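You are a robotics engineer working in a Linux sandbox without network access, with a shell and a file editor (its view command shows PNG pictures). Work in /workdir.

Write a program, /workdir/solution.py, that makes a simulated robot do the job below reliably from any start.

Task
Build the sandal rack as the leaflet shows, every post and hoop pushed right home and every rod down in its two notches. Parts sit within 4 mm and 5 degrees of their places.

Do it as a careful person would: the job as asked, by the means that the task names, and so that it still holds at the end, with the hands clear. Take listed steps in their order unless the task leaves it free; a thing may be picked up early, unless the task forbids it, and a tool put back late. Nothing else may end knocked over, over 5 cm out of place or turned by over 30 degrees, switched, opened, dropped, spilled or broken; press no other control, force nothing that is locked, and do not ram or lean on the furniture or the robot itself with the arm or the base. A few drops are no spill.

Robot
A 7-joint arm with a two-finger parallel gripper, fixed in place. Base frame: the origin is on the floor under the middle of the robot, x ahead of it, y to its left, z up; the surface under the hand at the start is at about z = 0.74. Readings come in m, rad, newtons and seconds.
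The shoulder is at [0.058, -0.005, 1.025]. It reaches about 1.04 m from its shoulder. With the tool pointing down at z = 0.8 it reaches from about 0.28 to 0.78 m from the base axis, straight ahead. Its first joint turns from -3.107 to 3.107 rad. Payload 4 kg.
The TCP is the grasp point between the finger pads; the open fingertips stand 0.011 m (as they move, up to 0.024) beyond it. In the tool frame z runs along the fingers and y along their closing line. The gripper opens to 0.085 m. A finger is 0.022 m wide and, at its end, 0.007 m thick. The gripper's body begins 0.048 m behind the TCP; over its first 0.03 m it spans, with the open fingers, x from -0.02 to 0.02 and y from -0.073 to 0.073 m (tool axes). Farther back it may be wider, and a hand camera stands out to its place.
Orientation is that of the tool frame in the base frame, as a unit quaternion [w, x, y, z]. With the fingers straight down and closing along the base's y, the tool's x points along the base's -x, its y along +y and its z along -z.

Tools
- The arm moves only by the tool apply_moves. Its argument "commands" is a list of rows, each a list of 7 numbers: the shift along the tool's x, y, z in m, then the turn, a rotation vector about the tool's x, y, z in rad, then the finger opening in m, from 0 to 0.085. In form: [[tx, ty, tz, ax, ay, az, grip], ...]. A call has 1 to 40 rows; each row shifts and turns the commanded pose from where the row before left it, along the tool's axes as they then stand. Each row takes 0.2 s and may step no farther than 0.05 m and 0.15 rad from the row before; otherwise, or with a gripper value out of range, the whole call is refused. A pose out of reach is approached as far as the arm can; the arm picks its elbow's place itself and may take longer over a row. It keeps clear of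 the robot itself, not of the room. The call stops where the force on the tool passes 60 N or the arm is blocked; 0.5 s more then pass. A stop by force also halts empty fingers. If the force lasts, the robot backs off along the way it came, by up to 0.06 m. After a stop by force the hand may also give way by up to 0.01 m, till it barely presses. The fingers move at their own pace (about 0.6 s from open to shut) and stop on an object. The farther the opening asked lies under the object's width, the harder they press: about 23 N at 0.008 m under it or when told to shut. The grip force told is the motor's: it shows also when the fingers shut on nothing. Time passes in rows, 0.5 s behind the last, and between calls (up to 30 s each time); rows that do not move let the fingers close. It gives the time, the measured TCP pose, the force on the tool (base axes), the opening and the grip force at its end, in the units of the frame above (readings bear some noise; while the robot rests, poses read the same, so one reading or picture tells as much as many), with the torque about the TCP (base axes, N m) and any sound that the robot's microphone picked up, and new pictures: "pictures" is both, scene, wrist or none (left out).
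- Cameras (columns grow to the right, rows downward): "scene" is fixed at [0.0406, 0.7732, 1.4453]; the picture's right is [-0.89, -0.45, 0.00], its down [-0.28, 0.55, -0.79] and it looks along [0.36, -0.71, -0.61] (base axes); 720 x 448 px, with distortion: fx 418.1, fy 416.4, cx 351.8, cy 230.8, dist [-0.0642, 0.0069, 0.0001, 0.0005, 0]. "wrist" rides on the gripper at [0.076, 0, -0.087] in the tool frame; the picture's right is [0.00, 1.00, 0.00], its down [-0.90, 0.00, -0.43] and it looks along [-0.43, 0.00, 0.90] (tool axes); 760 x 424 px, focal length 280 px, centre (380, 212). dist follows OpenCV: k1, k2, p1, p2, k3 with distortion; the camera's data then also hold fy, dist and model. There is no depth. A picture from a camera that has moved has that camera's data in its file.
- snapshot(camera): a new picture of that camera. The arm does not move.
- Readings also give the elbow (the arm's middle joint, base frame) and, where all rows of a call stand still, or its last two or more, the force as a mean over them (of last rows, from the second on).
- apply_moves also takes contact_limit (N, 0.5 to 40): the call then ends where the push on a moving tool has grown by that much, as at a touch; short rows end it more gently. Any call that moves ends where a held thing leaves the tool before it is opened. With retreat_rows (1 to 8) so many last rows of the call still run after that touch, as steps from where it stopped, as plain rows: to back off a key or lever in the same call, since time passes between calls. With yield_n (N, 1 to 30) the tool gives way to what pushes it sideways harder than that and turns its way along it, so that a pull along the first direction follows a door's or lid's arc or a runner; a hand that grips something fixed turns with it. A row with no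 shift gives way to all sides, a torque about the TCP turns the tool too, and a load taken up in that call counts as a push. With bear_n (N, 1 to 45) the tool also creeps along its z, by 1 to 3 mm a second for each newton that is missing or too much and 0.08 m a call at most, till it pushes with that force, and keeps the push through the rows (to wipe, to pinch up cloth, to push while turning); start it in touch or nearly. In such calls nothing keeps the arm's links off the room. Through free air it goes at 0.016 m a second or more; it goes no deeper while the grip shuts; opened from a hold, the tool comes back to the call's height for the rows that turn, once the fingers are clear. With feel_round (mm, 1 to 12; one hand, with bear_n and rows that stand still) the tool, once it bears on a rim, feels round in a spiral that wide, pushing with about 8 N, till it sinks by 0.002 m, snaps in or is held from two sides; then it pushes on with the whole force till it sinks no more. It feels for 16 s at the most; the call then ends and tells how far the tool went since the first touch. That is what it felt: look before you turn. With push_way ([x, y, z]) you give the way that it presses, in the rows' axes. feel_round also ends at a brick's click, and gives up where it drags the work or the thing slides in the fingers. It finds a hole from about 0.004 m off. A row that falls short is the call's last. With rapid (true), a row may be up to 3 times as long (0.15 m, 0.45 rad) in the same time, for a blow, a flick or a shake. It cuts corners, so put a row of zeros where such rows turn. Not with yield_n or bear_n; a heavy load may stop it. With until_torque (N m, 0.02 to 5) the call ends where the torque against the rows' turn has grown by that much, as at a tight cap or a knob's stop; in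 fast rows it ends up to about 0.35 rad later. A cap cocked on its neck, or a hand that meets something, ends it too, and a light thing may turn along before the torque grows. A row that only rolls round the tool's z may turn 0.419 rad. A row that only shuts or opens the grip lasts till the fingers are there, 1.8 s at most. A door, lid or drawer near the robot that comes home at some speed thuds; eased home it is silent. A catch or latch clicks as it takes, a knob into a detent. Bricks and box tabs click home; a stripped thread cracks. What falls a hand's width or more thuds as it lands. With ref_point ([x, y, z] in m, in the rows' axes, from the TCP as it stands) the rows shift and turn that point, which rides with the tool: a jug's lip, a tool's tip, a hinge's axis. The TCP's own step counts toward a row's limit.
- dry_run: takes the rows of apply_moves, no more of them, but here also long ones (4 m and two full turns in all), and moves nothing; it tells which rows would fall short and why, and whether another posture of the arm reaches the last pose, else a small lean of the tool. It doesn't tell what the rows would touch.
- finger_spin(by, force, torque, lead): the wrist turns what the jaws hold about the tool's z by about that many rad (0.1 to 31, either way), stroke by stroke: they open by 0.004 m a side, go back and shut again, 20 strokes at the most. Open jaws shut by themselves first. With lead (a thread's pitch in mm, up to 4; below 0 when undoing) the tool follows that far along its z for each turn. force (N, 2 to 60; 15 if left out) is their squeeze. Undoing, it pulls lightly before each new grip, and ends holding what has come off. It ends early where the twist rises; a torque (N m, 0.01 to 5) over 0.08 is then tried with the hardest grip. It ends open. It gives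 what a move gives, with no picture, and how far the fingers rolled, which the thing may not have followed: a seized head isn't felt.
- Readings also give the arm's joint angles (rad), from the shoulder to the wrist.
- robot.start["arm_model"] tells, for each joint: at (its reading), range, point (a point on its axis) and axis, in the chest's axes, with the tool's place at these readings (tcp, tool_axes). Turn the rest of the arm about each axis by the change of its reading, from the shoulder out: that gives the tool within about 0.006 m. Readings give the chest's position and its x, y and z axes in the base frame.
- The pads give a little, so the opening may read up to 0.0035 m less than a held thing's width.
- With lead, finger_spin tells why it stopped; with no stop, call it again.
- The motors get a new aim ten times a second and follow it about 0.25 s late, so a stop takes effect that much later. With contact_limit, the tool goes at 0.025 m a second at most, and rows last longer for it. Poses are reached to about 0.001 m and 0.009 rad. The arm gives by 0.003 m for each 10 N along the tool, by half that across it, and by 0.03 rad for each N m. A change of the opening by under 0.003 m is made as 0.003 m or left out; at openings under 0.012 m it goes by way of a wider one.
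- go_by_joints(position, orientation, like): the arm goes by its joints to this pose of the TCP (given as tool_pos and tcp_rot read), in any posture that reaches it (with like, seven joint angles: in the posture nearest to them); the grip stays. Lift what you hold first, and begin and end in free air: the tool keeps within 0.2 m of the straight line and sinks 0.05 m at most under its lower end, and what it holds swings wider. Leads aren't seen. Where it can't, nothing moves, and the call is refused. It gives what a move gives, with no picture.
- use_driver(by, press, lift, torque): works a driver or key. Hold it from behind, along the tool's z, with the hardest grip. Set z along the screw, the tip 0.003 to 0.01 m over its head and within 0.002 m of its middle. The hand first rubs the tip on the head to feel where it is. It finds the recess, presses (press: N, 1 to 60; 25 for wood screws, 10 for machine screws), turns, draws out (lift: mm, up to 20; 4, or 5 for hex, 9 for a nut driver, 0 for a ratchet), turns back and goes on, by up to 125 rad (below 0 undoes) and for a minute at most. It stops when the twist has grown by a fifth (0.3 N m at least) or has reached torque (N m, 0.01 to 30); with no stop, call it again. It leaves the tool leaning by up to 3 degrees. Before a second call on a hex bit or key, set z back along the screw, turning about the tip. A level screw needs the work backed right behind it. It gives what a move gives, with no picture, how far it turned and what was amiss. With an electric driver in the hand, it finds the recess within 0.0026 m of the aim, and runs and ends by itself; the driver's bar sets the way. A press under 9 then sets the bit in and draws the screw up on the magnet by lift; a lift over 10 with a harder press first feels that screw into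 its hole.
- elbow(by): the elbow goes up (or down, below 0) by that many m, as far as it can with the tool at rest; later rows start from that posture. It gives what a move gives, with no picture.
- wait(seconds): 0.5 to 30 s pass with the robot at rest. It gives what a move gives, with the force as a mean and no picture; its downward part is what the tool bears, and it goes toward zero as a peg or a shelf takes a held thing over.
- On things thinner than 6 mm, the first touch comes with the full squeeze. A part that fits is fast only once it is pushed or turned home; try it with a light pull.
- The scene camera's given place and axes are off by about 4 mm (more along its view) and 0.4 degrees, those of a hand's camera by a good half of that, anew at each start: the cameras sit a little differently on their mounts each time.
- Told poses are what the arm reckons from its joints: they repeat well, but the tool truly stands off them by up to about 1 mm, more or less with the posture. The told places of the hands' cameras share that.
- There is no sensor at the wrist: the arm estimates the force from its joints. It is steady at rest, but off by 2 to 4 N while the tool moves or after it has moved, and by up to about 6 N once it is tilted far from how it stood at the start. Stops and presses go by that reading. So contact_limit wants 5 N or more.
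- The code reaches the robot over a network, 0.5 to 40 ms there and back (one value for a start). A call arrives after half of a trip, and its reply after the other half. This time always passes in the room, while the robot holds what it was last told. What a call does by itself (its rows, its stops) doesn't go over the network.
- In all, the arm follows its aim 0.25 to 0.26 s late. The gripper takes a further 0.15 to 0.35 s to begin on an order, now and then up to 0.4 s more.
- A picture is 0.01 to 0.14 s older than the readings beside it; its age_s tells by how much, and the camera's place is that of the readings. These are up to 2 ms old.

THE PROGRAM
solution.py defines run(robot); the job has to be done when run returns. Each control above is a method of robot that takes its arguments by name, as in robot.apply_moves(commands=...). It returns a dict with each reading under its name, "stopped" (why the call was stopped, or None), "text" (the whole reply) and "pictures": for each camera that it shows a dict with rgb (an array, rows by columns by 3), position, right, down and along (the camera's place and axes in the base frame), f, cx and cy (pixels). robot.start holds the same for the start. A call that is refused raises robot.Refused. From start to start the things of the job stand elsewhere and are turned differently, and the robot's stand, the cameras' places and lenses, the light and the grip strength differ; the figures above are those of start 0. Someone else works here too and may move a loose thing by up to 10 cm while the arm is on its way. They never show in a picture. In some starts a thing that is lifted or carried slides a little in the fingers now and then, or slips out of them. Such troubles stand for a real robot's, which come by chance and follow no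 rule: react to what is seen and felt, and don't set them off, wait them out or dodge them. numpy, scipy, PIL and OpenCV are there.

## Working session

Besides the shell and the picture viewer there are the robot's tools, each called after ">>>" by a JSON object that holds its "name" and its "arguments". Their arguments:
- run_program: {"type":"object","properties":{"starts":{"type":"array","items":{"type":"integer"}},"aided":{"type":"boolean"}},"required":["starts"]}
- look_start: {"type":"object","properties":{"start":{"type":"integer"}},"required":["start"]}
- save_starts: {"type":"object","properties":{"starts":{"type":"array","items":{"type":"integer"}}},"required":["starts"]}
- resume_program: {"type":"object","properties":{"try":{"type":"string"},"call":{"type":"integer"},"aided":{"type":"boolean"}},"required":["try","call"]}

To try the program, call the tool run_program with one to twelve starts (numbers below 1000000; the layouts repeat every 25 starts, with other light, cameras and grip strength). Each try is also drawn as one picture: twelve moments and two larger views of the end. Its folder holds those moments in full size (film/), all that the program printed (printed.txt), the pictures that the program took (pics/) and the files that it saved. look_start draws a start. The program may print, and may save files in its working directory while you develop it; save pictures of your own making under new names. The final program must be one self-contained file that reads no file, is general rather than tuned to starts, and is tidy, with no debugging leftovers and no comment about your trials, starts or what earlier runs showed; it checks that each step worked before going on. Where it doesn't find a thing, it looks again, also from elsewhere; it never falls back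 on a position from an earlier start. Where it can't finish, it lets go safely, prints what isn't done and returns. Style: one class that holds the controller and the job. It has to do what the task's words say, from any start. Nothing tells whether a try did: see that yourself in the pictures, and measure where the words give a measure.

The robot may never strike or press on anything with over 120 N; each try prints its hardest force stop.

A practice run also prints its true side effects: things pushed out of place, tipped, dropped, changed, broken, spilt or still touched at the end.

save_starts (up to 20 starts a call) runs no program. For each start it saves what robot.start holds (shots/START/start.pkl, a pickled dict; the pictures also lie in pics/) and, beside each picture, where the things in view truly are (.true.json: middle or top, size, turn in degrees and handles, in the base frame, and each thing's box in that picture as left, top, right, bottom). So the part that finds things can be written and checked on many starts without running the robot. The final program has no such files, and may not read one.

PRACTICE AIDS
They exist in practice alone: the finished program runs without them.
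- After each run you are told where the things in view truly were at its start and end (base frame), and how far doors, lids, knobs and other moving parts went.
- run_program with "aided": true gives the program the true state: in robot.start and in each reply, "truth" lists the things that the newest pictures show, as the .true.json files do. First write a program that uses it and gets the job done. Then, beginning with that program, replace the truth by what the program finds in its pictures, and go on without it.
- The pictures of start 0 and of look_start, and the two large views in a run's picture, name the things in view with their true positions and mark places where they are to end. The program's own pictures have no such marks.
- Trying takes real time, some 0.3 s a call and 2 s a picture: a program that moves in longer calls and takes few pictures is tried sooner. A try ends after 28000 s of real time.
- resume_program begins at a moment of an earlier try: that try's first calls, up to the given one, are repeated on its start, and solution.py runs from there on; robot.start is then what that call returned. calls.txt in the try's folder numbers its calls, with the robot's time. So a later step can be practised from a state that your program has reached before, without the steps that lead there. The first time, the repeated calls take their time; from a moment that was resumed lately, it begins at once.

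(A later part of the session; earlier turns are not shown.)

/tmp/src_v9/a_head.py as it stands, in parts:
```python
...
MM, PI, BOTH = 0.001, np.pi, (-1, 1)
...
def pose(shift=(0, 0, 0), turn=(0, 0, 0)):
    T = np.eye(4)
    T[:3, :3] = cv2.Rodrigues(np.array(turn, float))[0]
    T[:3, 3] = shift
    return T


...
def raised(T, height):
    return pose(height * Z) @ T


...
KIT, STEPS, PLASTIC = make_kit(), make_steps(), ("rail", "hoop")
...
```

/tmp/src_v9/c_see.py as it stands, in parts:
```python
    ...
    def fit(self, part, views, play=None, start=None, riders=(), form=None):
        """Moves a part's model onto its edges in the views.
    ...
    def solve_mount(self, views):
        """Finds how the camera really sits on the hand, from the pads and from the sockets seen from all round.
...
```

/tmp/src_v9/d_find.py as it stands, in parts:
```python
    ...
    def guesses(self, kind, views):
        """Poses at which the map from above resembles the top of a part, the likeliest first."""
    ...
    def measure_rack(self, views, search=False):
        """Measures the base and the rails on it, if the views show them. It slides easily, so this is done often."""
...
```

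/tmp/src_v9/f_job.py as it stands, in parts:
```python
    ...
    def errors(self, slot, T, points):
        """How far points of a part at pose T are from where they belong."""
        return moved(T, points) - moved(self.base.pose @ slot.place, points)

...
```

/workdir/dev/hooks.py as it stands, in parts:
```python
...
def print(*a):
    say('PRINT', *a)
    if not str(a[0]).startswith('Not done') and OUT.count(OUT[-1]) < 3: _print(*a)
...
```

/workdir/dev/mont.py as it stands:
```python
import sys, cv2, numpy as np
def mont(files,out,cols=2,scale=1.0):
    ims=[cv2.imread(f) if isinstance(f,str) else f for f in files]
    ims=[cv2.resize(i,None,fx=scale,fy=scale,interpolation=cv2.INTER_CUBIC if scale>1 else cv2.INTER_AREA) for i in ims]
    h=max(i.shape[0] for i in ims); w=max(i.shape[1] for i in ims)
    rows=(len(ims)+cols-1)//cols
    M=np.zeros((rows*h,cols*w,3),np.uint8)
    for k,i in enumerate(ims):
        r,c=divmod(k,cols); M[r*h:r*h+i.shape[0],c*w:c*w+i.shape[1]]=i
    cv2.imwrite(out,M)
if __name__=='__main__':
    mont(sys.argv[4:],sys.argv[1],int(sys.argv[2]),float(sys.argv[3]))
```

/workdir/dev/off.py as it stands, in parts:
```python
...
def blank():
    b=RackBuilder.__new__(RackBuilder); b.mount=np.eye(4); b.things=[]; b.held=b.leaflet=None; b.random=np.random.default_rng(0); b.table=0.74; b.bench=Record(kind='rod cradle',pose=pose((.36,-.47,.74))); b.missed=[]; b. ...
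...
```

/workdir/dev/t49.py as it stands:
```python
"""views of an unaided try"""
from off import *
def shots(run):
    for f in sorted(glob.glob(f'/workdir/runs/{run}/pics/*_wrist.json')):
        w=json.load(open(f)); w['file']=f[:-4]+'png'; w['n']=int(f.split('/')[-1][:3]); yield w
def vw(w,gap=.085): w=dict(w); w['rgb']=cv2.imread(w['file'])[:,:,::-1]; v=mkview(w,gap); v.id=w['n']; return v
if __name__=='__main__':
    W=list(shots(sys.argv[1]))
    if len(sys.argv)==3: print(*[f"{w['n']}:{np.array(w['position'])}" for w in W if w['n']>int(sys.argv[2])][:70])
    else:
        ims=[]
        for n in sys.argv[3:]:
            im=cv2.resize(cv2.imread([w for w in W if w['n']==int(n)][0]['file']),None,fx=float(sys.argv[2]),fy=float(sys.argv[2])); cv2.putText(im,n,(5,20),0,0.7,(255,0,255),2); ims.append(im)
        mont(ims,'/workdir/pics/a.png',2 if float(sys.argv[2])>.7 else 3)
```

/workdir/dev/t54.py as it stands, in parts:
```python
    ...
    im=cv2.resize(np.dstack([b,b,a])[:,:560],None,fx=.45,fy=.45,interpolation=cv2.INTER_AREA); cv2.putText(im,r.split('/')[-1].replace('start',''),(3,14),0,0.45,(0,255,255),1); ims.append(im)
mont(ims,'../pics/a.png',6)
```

```bash
cd /workdir/dev; cat > t68.py <<'E'
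"""measures hoops and rods of finished unaided tries from their pictures"""
from t49 import *
for run in sorted(os.path.basename(p) for p in glob.glob(f'../runs/{sys.argv[1]}*')) if (os:=__import__('os')) else []:
    W=list(shots(run)); b=blank(); b.bench=None; first=[vw(w) for w in W[1:13]]; last=[vw(w) for w in W[-8:]]
    b.base=Record(kind='base',pose=b.guesses('base',first[:8])[0]); b.base.pose=b.fit(b.base,first[:8]).pose; b.things=[b.base]
    ok=b.solve_mount(first) and b.solve_mount(first)
    b.slots=[Record(step=step,kind=kind,depth=depth*MM,place=place,part=Record(kind=kind,pose=b.base.pose@place)) for step,(kind,depth,places) in enumerate(STEPS,2) for place in places]
    b.things+=[s.part for s in b.slots]; b.measure_rack(last); b.measure_rack(last); out=[]
    for s in b.slots[15:]:
        m=max((b.fit(s.part,last,start=raised(b.base.pose@s.place,k*s.depth)) for k in (0,.5,1)),key=lambda m:m.evidence)
        e=b.errors(s,m.pose,KIT[s.kind].tops)*1e3; out.append(f'{s.kind} aside {norm(e[:,:2].mean(0)):.1f} up {e[:,2].mean():+.1f} ({m.share:.2f})')
    print(run[4:],ok,*out,sep=' | ',flush=True)
E
OMP_NUM_THREADS=1 timeout 550 python3 t68.py 041; awk '$2>1140' ../runs/041_start7020/calls.txt | sed -n '1p;$p'; python3 t49.py 041_start7020 425 | tr ']' '\n' | tr -d '[' | awk '{printf "%s; ", $0}' | cut -c1-2400
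```

```text
start7014 | True | rod aside 1.2 up -1.3 (0.64) | rod aside 1.9 up +0.1 (0.61) | rod aside 2.5 up +1.7 (0.61) | hoop aside 0.6 up +0.1 (0.62) | hoop aside 0.7 up -0.3 (0.73)
start7015 | True | rod aside 1.2 up -1.2 (0.70) | rod aside 0.7 up -1.1 (0.70) | rod aside 0.8 up -2.6 (0.62) | hoop aside 0.6 up -0.2 (0.70) | hoop aside 0.1 up +0.2 (0.76)
start7016 | True | rod aside 2.9 up +0.5 (0.60) | rod aside 2.6 up -0.7 (0.62) | rod aside 2.7 up +0.2 (0.62) | hoop aside 0.0 up +0.0 (0.00) | hoop aside 0.8 up +0.1 (0.75)
start7017 | True | rod aside 0.7 up -0.5 (0.70) | rod aside 1.0 up -1.0 (0.65) | rod aside 1.4 up +1.9 (0.66) | hoop aside 0.3 up +0.6 (0.73) | hoop aside 0.9 up +0.2 (0.61)
start7018 | True | rod aside 0.4 up -1.0 (0.71) | rod aside 0.4 up -0.4 (0.62) | rod aside 1.1 up -3.9 (0.58) | hoop aside 0.4 up +0.2 (0.74) | hoop aside 0.4 up -0.0 (0.73)
start7019 | True | rod aside 1.8 up +1.4 (0.68) | rod aside 0.4 up -0.6 (0.67) | rod aside 1.0 up +1.8 (0.69) | hoop aside 0.6 up +0.3 (0.65) | hoop aside 0.5 up +0.2 (0.63)
start7020 | True | rod aside 1.5 up -1.5 (0.69) | rod aside 1.3 up -1.2 (0.64) | rod aside 1.5 up +0.4 (0.66) | hoop aside 1.9 up +1.8 (0.72) | hoop aside 0.9 up +0.2 (0.61)
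start7021 | True | rod aside 0.2 up -0.5 (0.53) | rod aside 0.6 up -2.6 (0.57) | rod aside 0.3 up +0.7 (0.63) | hoop aside 0.3 up -0.3 (0.68) | hoop aside 2.0 up +0.6 (0.65)
start7022 | True | rod aside 1.0 up -0.1 (0.61) | rod aside 0.7 up +1.7 (0.59) | rod aside 0.7 up -1.5 (0.56) | hoop aside 0.8 up -0.1 (0.57) | hoop aside 0.7 up -0.3 (0.61)
start7023 | True | rod aside 5.6 up +0.6 (0.77) | rod aside 3.2 up -0.9 (0.70) | rod aside 3.1 up +0.1 (0.74) | hoop aside 0.0 up +0.0 (0.00) | hoop aside 0.4 up +0.6 (0.72)
start7024 | True | rod aside 1.3 up -0.9 (0.66) | rod aside 1.7 up -1.7 (0.69) | rod aside 1.5 up -2.2 (0.49) | hoop aside 1.4 up +0.8 (0.70) | hoop aside 1.1 up -0.2 (0.65)
start7025 | True | rod aside 0.9 up -0.1 (0.63) | rod aside 0.8 up -0.1 (0.70) | rod aside 0.4 up +0.3 (0.66) | hoop aside 0.5 up +0.4 (0.65) | hoop aside 0.4 up -0.2 (0.68)
363 1143.7 s apply_moves
658 1976.4 s apply_moves
434:0.51 0.09 1.24;  436:0.51 0.23 1.24;  438:0.51 0.16 1.2 ;  449:0.51 0.09 1.24;  451:0.51 0.23 1.23;  453:0.51 0.16 1.21;  464:0.51 0.09 1.23;  466:0.51 0.23 1.24;  468:0.51 0.16 1.21;  481:0.51 0.09 1.24;  483:0.51 0.23 1.24;  485:0.51 0.16 1.2 ;  498:0.51 0.09 1.24;  500:0.51 0.23 1.24;  502:0.51 0.16 1.2 ;  517:0.51 0.09 1.23;  519:0.51 0.23 1.24;  521:0.51 0.16 1.2 ;  531:0.51 0.09 1.24;  533:0.51 0.23 1.24;  535:0.51 0.16 1.2 ;  546:0.51 0.09 1.23;  548:0.51 0.23 1.24;  550:0.51 0.16 1.2 ;  564:0.51 0.09 1.24;  566:0.51 0.23 1.24;  568:0.51 0.16 1.21;  580:0.51 0.09 1.24;  582:0.51 0.23 1.24;  584:0.51 0.16 1.2 ;  595:0.51 0.09 1.24;  597:0.51 0.23 1.24;  599:0.51 0.16 1.2 ;  610:0.51 0.09 1.24;  613:0.51 0.23 1.23;  615:0.51 0.16 1.2 ;  629:0.51 0.09 1.23;  631:0.51 0.23 1.23;  633:0.51 0.16 1.2 ;  643:0.51 0.09 1.23;  645:0.51 0.23 1.23;  648:0.51 0.16 1.2 ;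  650: 0.61 -0.45  1.18;  654: 0.25 -0.49  1.26;  655: 0.48 -0.59  1.26;  656: 0.62 -0.38  1.26;  657: 0.42 -0.27  1.26;  658: 0.53 -0.07  1.26;  659:0.7  0.16 1.26;  660:0.48 0.16 1.26;  661:0.34 0.32 1.26;  663: 0.52 -0.32  1.07;  665: 0.59 -0.39  1.04;  667: 0.52 -0.47  1.04;  669: 0.44 -0.41  1.07;  672: 0.43 -0.54  0.86;  673: 0.43 -0.54  0.8 ;  675: 0.43 -0.54  0.84;  678: 0.58 -0.4   0.97;  688: 0.56 -0.42  0.97;  689: 0.53 -0.22  1.26;  690: 0.62 -0.29  1.23;  691: 0.56 -0.38  1.23;  692: 0.46 -0.33  1.26;  694: 0.59 -0.38  0.97;  695: 0.59 -0.37  0.9 ;  697: 0.59 -0.37  0.94;  699:0.53 0.06 1.22;  701:0.53 0.2  1.22;  703:0.53 0.13 1.19; ; 
```

```bash
cd /workdir/dev; python3 t49.py 041_start7020 385 | tr ']' '\n' | tr -d '[' | awk '{printf "%s; ", $0}' | cut -c1-520; echo; sed -n '368,400p' ../runs/041_start7020/calls.txt | awk '{printf "%s:%s ", $1,$2}'; python3 - <<'E'
from t49 import *
W=list(shots('041_start7020')); ns=[w['n'] for w in W if 405<w['n']<440]; print(ns)
ims=[]
for n in ns[:7]+[648,650]:
    im=cv2.imread([w for w in W if w['n']==n][0]['file']); cv2.putText(im,str(n),(5,20),0,0.7,(255,0,255),2); ims.append(im)
mont(ims,'../pics/a.png',3,0.7)
E
```

```text
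392: 0.37 -0.09  1.16;  393: 0.48 -0.01  1.2 ;  395:0.61 0.48 0.97;  396:0.62 0.48 0.91;  398:0.62 0.48 0.95;  399: 0.54 -0.23  1.22;  400: 0.53 -0.09  1.22;  403: 0.53 -0.15  1.18;  407: 0.53 -0.15  1.15;  408: 0.53 -0.15  1.15;  411: 0.53 -0.14  1.21;  412: 0.45 -0.25  1.26;  414:0.65 0.45 0.99;  415:0.66 0.45 0.92;  417:0.66 0.45 0.96;  420:0.51 0.09 1.24;  422:0.51 0.23 1.24;  424:0.51 0.16 1.2 ;  434:0.51 0.09 1.24;  436:0.51 0.23 1.24;  438:0.51 0.16 1.2 ;  449:0.51 0.09 1.24;  451:0.51 0.23 1.23;  453:0.51 0

368:1164.0 369:1167.0 370:1173.4 371:1175.5 372:1177.4 373:1178.8 374:1180.1 375:1181.8 376:1182.9 377:1186.5 378:1187.7 379:1189.4 380:1191.3 381:1194.1 382:1196.5 383:1199.3 384:1206.6 385:1208.7 386:1210.7 387:1212.5 388:1213.7 389:1215.4 390:1216.7 391:1220.3 392:1221.5 393:1223.2 394:1225.1 395:1228.0 396:1230.4 397:1233.3 398:1240.6 399:1242.9 400:1245.0 [407, 408, 411, 412, 414, 415, 417, 420, 422, 424, 434, 436, 438]
```

View /workdir/pics/a.png

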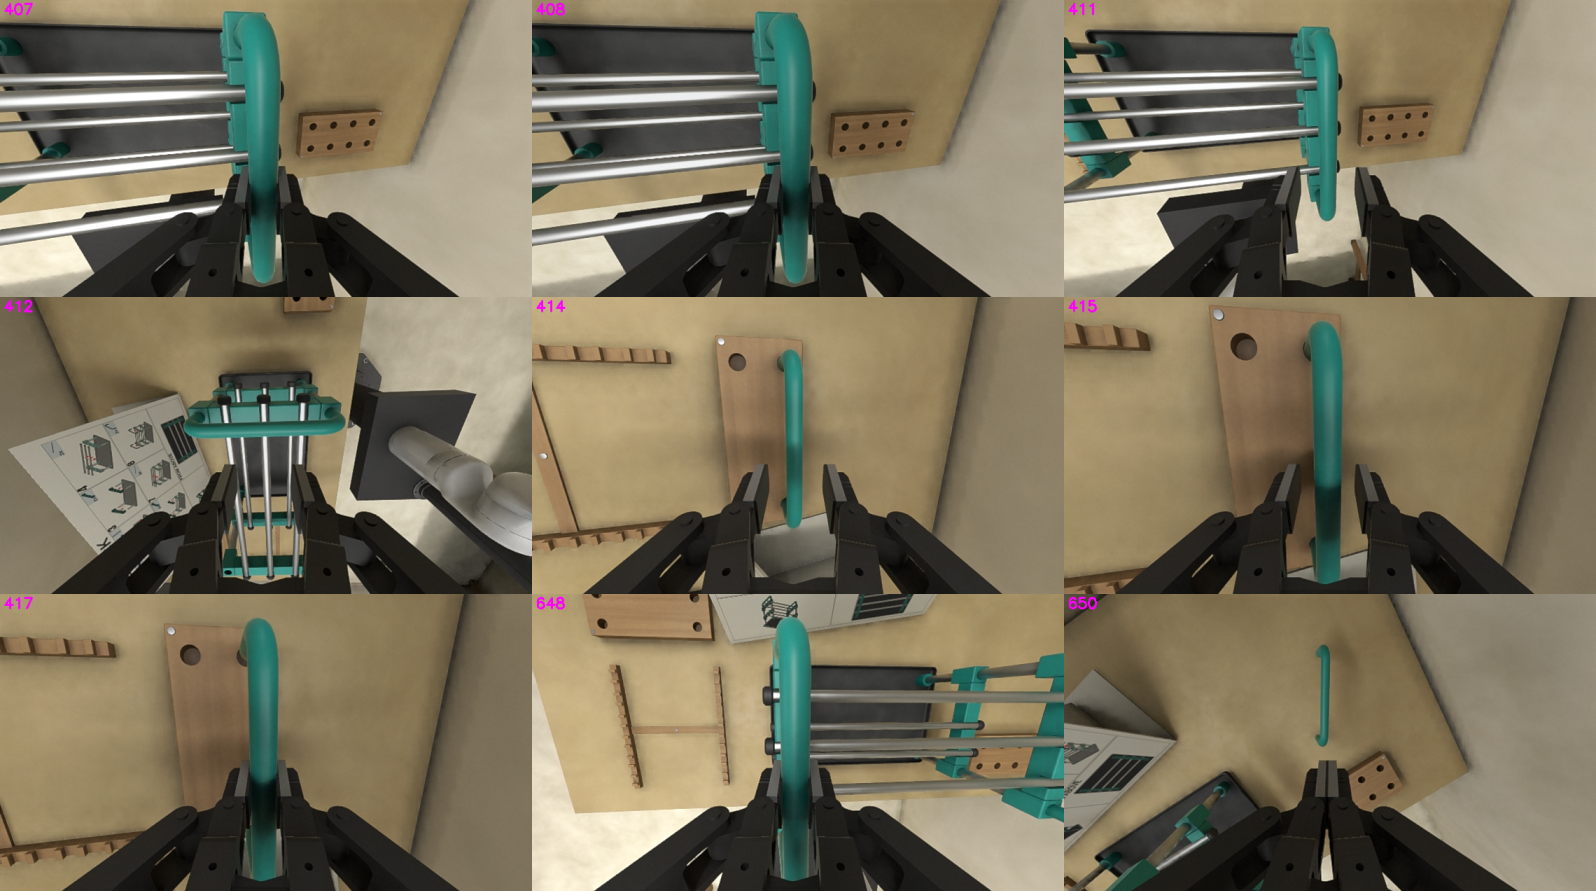

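```bash
cd /workdir/dev; python3 - <<'E'
from t49 import *
W=list(shots('041_start7020')); ims=[]
for n in (420,422,424,434,436,438,498,500,502,699,701,703):
    im=cv2.imread([w for w in W if w['n']==n][0]['file'])[:,180:580].copy(); cv2.putText(im,str(n),(5,20),0,0.7,(255,0,255),2); ims.append(im)
mont(ims,'../pics/a.png',6,0.7)
E
```

```text
(no output)
```

View /workdir/pics/a.png

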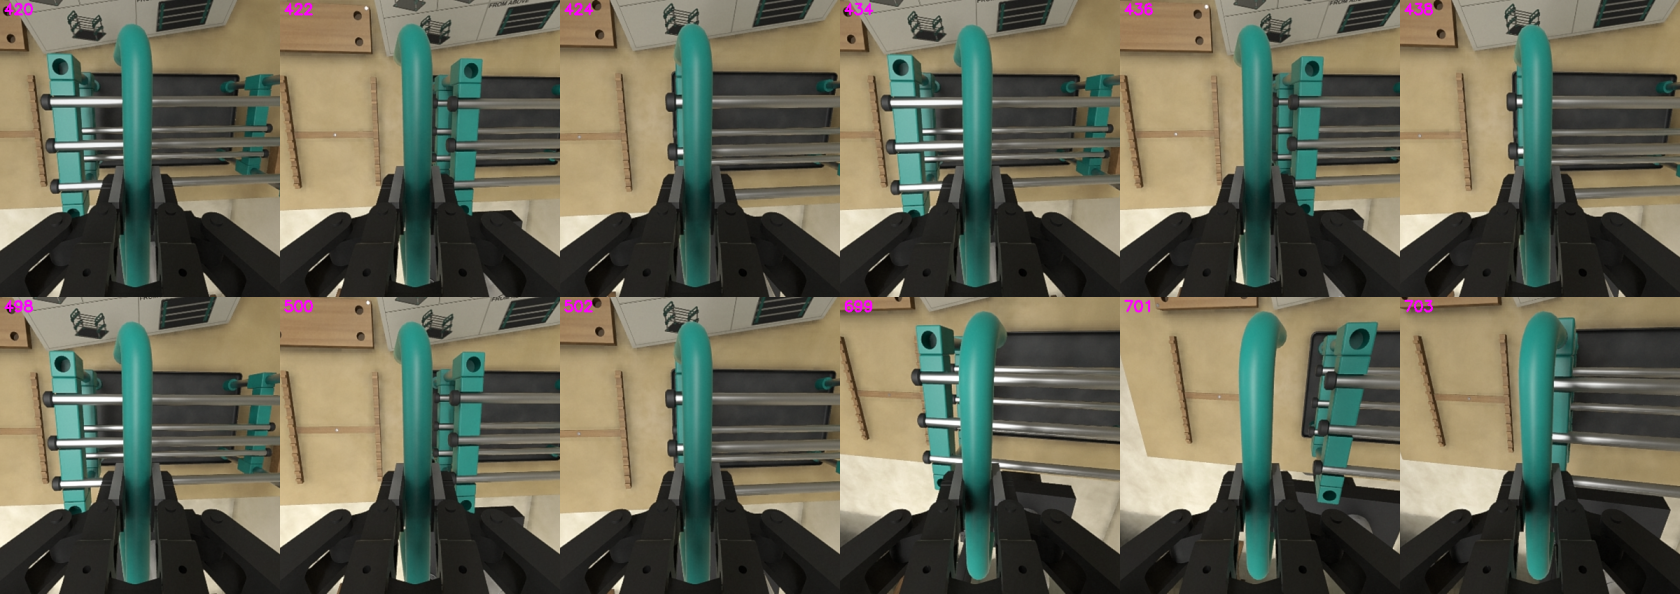

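```bash
cd /workdir/dev; python3 - <<'E'
import cv2,glob
from mont import mont
F=sorted(glob.glob('../runs/041_start7020/film/*.png')); ims=[]
for f in F[9:12]:
    im=cv2.imread(f); ims.append(cv2.resize(im[20:230,230:460],None,fx=2,fy=2,interpolation=cv2.INTER_CUBIC))
for r in ('7016','7023'):
    im=cv2.imread(sorted(glob.glob(f'../runs/041_start{r}/film/*.png'))[-1]); ims.append(cv2.resize(im[20:260,230:490],(460,420),interpolation=cv2.INTER_CUBIC))
mont(ims,'../pics/b.png',3)
E
```

```text
(no output)
```

View /workdir/pics/b.png

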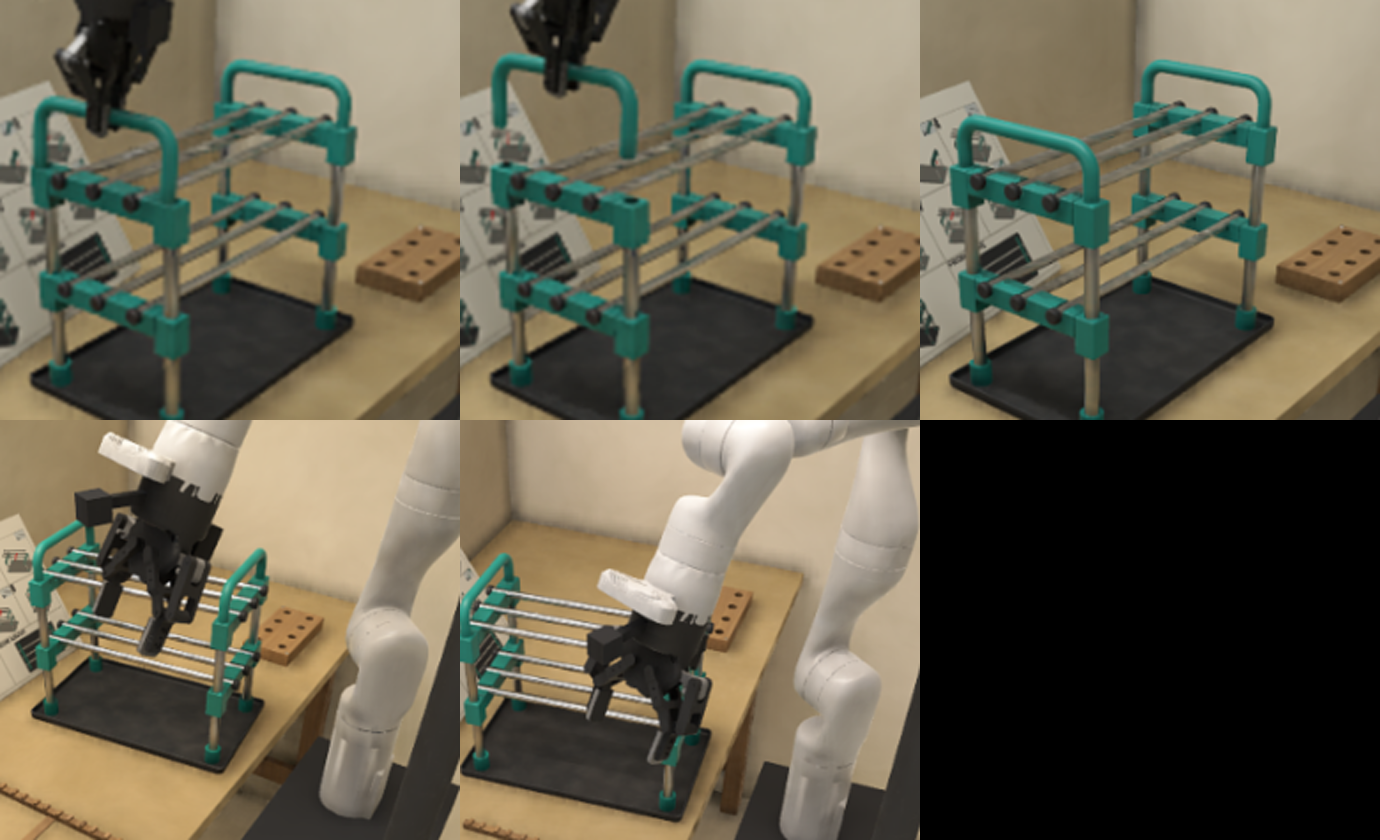

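```bash
cd /workdir && md5sum solution.py && wc -l solution.py && grep -n -i -E "truth|open\(|imwrite|pickle|\.save" solution.py; cat dev/t49.py; ls; cd dev && python t49.py 041_start7023 N 2>&1 | tail -30
```

```text
853a3ed53a83eef274bf054fc4e5d06c  solution.py
1472 solution.py
"""views of an unaided try"""
from off import *
def shots(run):
    for f in sorted(glob.glob(f'/workdir/runs/{run}/pics/*_wrist.json')):
        w=json.load(open(f)); w['file']=f[:-4]+'png'; w['n']=int(f.split('/')[-1][:3]); yield w
def vw(w,gap=.085): w=dict(w); w['rgb']=cv2.imread(w['file'])[:,:,::-1]; v=mkview(w,gap); v.id=w['n']; return v
if __name__=='__main__':
    W=list(shots(sys.argv[1]))
    if len(sys.argv)==3: print(*[f"{w['n']}:{np.array(w['position'])}" for w in W if w['n']>int(sys.argv[2])][:70])
    else:
        ims=[]
        for n in sys.argv[3:]:
            im=cv2.resize(cv2.imread([w for w in W if w['n']==int(n)][0]['file']),None,fx=float(sys.argv[2]),fy=float(sys.argv[2])); cv2.putText(im,n,(5,20),0,0.7,(255,0,255),2); ims.append(im)
        mont(ims,'/workdir/pics/a.png',2 if float(sys.argv[2])>.7 else 3)
dev
pics
runs
shots
solution.py
src
start0
Traceback (most recent call last):
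  File "/workdir/dev/t49.py", line 9, in <module>
    if len(sys.argv)==3: print(*[f"{w['n']}:{np.array(w['position'])}" for w in W if w['n']>int(sys.argv[2])][:70])
                                                                                            ~~~^^^^^^^^^^^^^
ValueError: invalid literal for int() with base 10: 'N'
```

```bash
cd /workdir/dev && python t49.py 041_start7023 0 2>&1 | tail -30; ls ../runs/041_start7023 ../runs/041_start7023/pics | tail -40; cat ../runs/041_start7023/printed.txt | tail -30
```

```text
3:[0.3  0.38 1.16] 4:[0.48 0.23 1.16] 6:[0.7  0.27 1.16] 7:[0.56 0.   1.16] 9:[ 0.48 -0.23  1.16] 10:[ 0.7  -0.31  1.16] 11:[ 0.58 -0.54  1.16] 13:[ 0.33 -0.48  1.16] 14:[0.41 0.03 1.04] 16:[0.5  0.01 1.02] 17:[ 0.49 -0.09  1.02] 19:[ 0.39 -0.09  1.05] 20:[ 0.44 -0.55  1.01] 22:[ 0.44 -0.55  0.94] 25:[ 0.44 -0.55  0.98] 28:[ 0.35 -0.18  1.01] 31:[ 0.35 -0.18  0.98] 38:[ 0.35 -0.18  1.  ] 40:[ 0.34 -0.08  1.05] 44:[ 0.33 -0.57  1.01] 45:[ 0.33 -0.57  0.94] 48:[ 0.33 -0.57  0.98] 51:[0.35 0.07 1.01] 53:[0.35 0.07 0.98] 60:[0.35 0.07 1.  ] 62:[ 0.32 -0.03  1.05] 65:[ 0.46 -0.47  1.01] 66:[ 0.46 -0.47  0.94] 68:[ 0.46 -0.47  0.98] 71:[ 0.68 -0.14  1.01] 73:[ 0.68 -0.14  0.98] 79:[ 0.68 -0.14  0.99] 80:[ 0.64 -0.04  1.05] 83:[ 0.64 -0.04  1.05] 85:[ 0.36 -0.51  1.01] 86:[ 0.36 -0.51  0.94] 89:[ 0.36 -0.51  0.98] 91:[0.68 0.06 1.01] 94:[0.68 0.06 0.98] 102:[0.68 0.06 1.  ] 103:[0.6  0.13 1.05] 105:[ 0.62 -0.38  0.94] 107:[ 0.62 -0.38  0.87] 109:[ 0.62 -0.38  0.91] 110:[ 0.23 -0.13  1.04] 112:[ 0.36 -0.12  1.04] 114:[ 0.29 -0.12  1.  ] 121:[ 0.29 -0.12  0.97] 123:[ 0.29 -0.12  0.97] 125:[ 0.29 -0.12  1.03] 126:[ 0.36 -0.04  1.08] 129:[ 0.58 -0.59  0.96] 130:[ 0.58 -0.59  0.89] 132:[ 0.58 -0.59  0.93] 136:[ 0.54 -0.06  1.06] 138:[ 0.68 -0.05  1.06] 140:[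 0.61 -0.05  1.03] 145:[ 0.61 -0.05  1.01] 146:[ 0.61 -0.05  1.01] 154:[ 0.68 -0.01  1.07] 157:[ 0.54 -0.02  1.07] 159:[ 0.61 -0.01  1.03] 162:[ 0.61 -0.01  1.  ] 163:[ 0.61 -0.01  1.  ] 166:[ 0.61 -0.01  1.05] 167:[ 0.68 -0.02  1.08] 169:[0.54 0.37 0.93] 171:[0.54 0.37 0.85] 173:[0.54 0.37 0.89] 174:[ 0.62 -0.08  1.04]
414_wrist.json
414_wrist.png
415_wrist.json
415_wrist.png
418_wrist.json
418_wrist.png
419_wrist.json
419_wrist.png
421_wrist.json
421_wrist.png
423_wrist.json
423_wrist.png
425_wrist.json
425_wrist.png
427_wrist.json
427_wrist.png
431_wrist.json
431_wrist.png
434_wrist.json
434_wrist.png
436_wrist.json
436_wrist.png
438_wrist.json
438_wrist.png
439_wrist.json
439_wrist.png
440_wrist.json
440_wrist.png
441_wrist.json
441_wrist.png
442_wrist.json
442_wrist.png
443_wrist.json
443_wrist.png
444_wrist.json
444_wrist.png
445_wrist.json
445_wrist.png
446_wrist.json
446_wrist.png
The rack is built.
```

```bash
cd /workdir/dev && python t49.py 041_start7023 400 && python t49.py 041_start7023 0.6 436 438 439 440 441 442 443 444 445 446
```

```text
402:[ 0.38 -0.12  1.22] 404:[ 0.31 -0.12  1.19] 410:[ 0.31 -0.12  1.15] 411:[ 0.31 -0.12  1.15] 414:[ 0.32 -0.12  1.21] 415:[ 0.37 -0.04  1.26] 418:[0.66 0.38 0.97] 419:[0.67 0.38 0.91] 421:[0.67 0.38 0.95] 423:[0.66 0.05 1.22] 425:[0.52 0.04 1.22] 427:[0.59 0.05 1.19] 431:[0.59 0.05 1.15] 434:[0.58 0.05 1.21] 436:[ 0.68 -0.02  1.26] 438:[ 0.68 -0.02  1.26] 439:[ 0.37 -0.43  1.26] 440:[ 0.62 -0.47  1.26] 441:[ 0.71 -0.24  1.26] 442:[ 0.48 -0.18  1.26] 443:[0.54 0.05 1.26] 444:[0.65 0.32 1.26] 445:[0.44 0.26 1.26] 446:[0.25 0.38 1.26]
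```

View /workdir/pics/a.png

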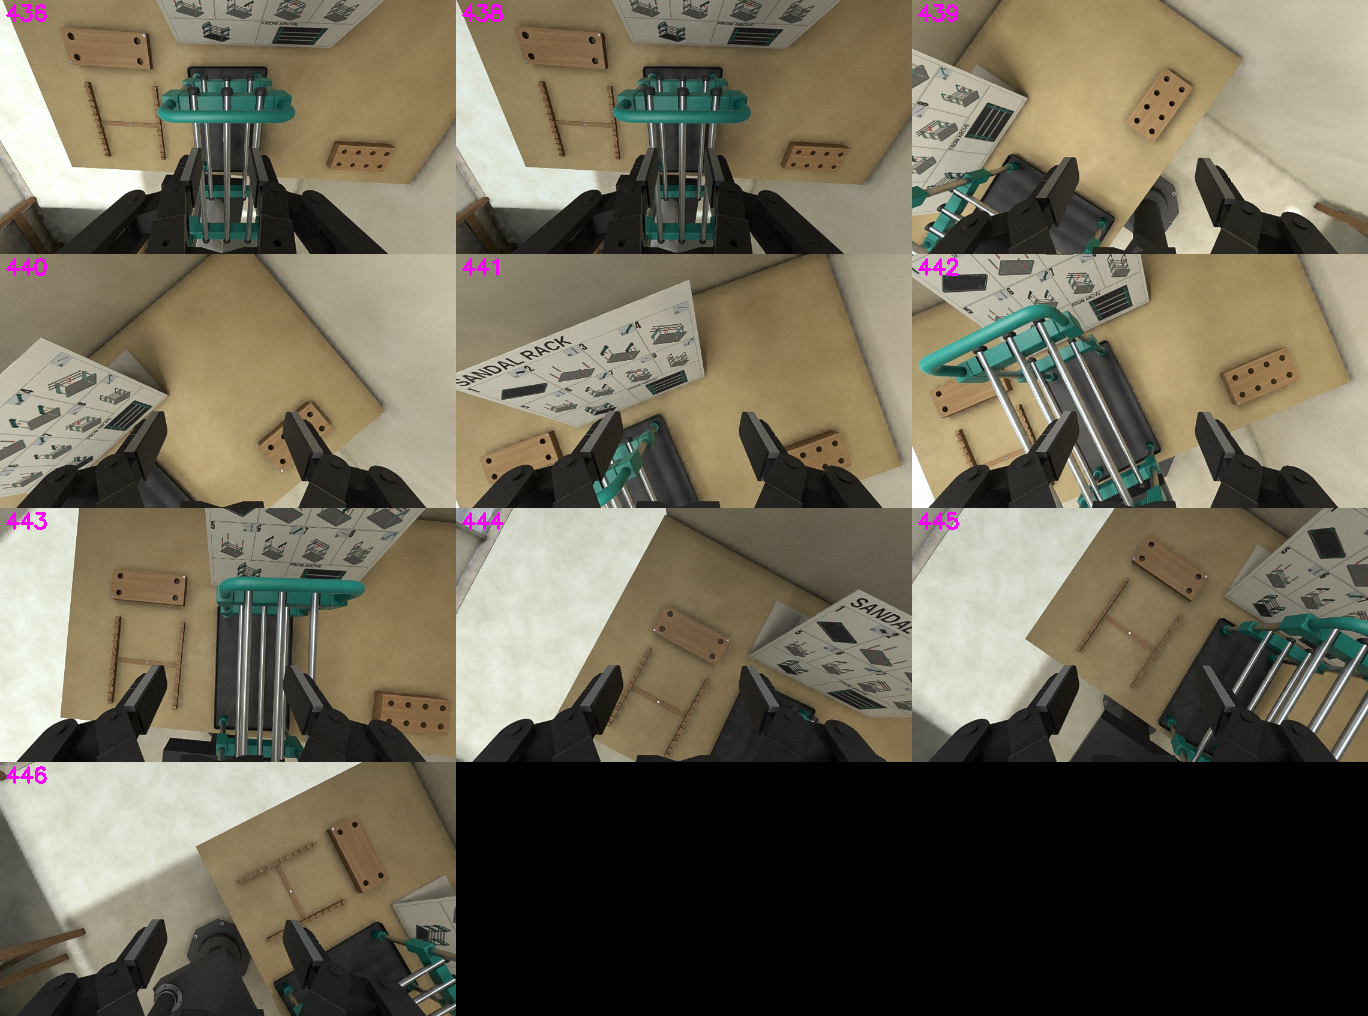

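```bash
cd /workdir/dev && python t49.py 041_start7023 0.9 411 414 415 423 && ls ../runs/041_start7023/film ../runs/041_start7023 | head -40
```

```text
../runs/041_start7023:
calls.txt
film
film.png
pics
printed.txt
solution.py

../runs/041_start7023/film:
00_0s.png
01_47s.png
02_104s.png
03_158s.png
04_229s.png
05_289s.png
06_404s.png
07_503s.png
08_700s.png
09_954s.png
10_1065s.png
11_1219s.png
```

View /workdir/pics/a.png

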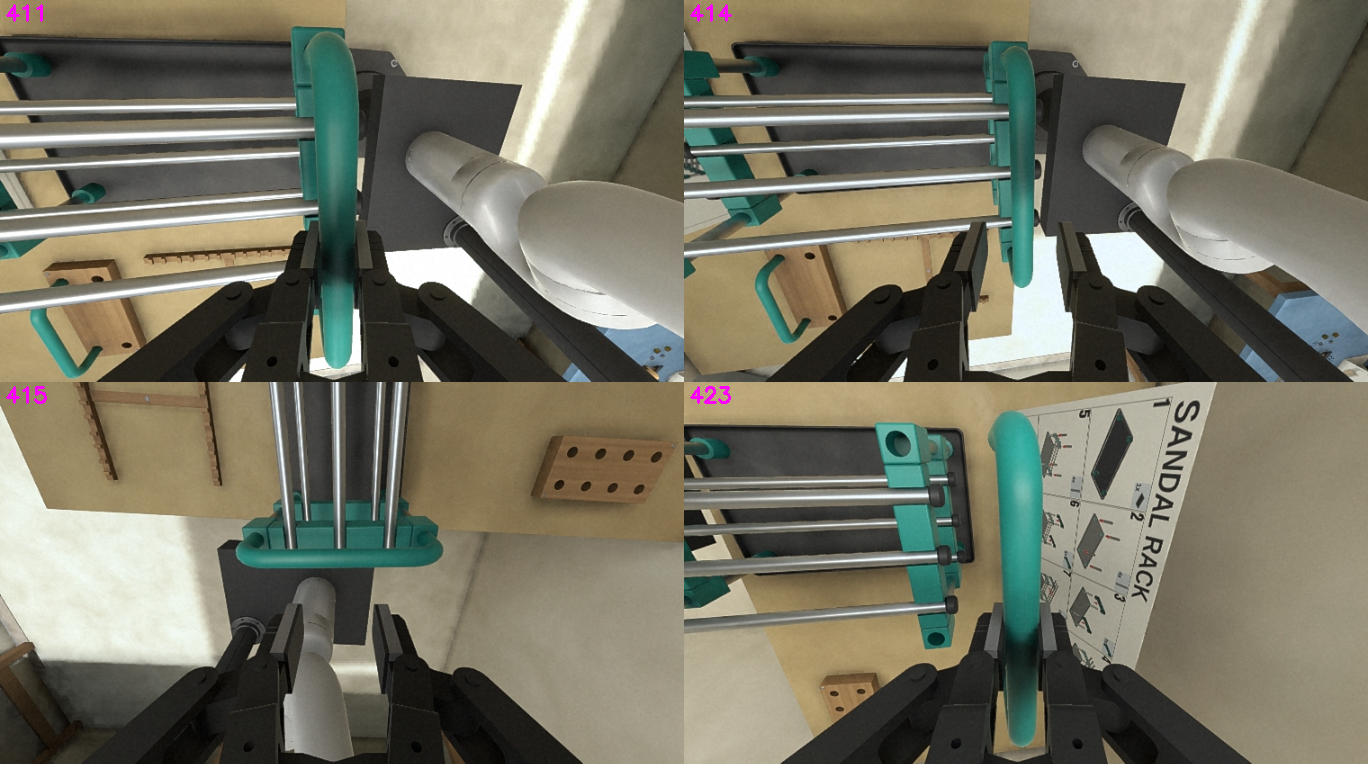

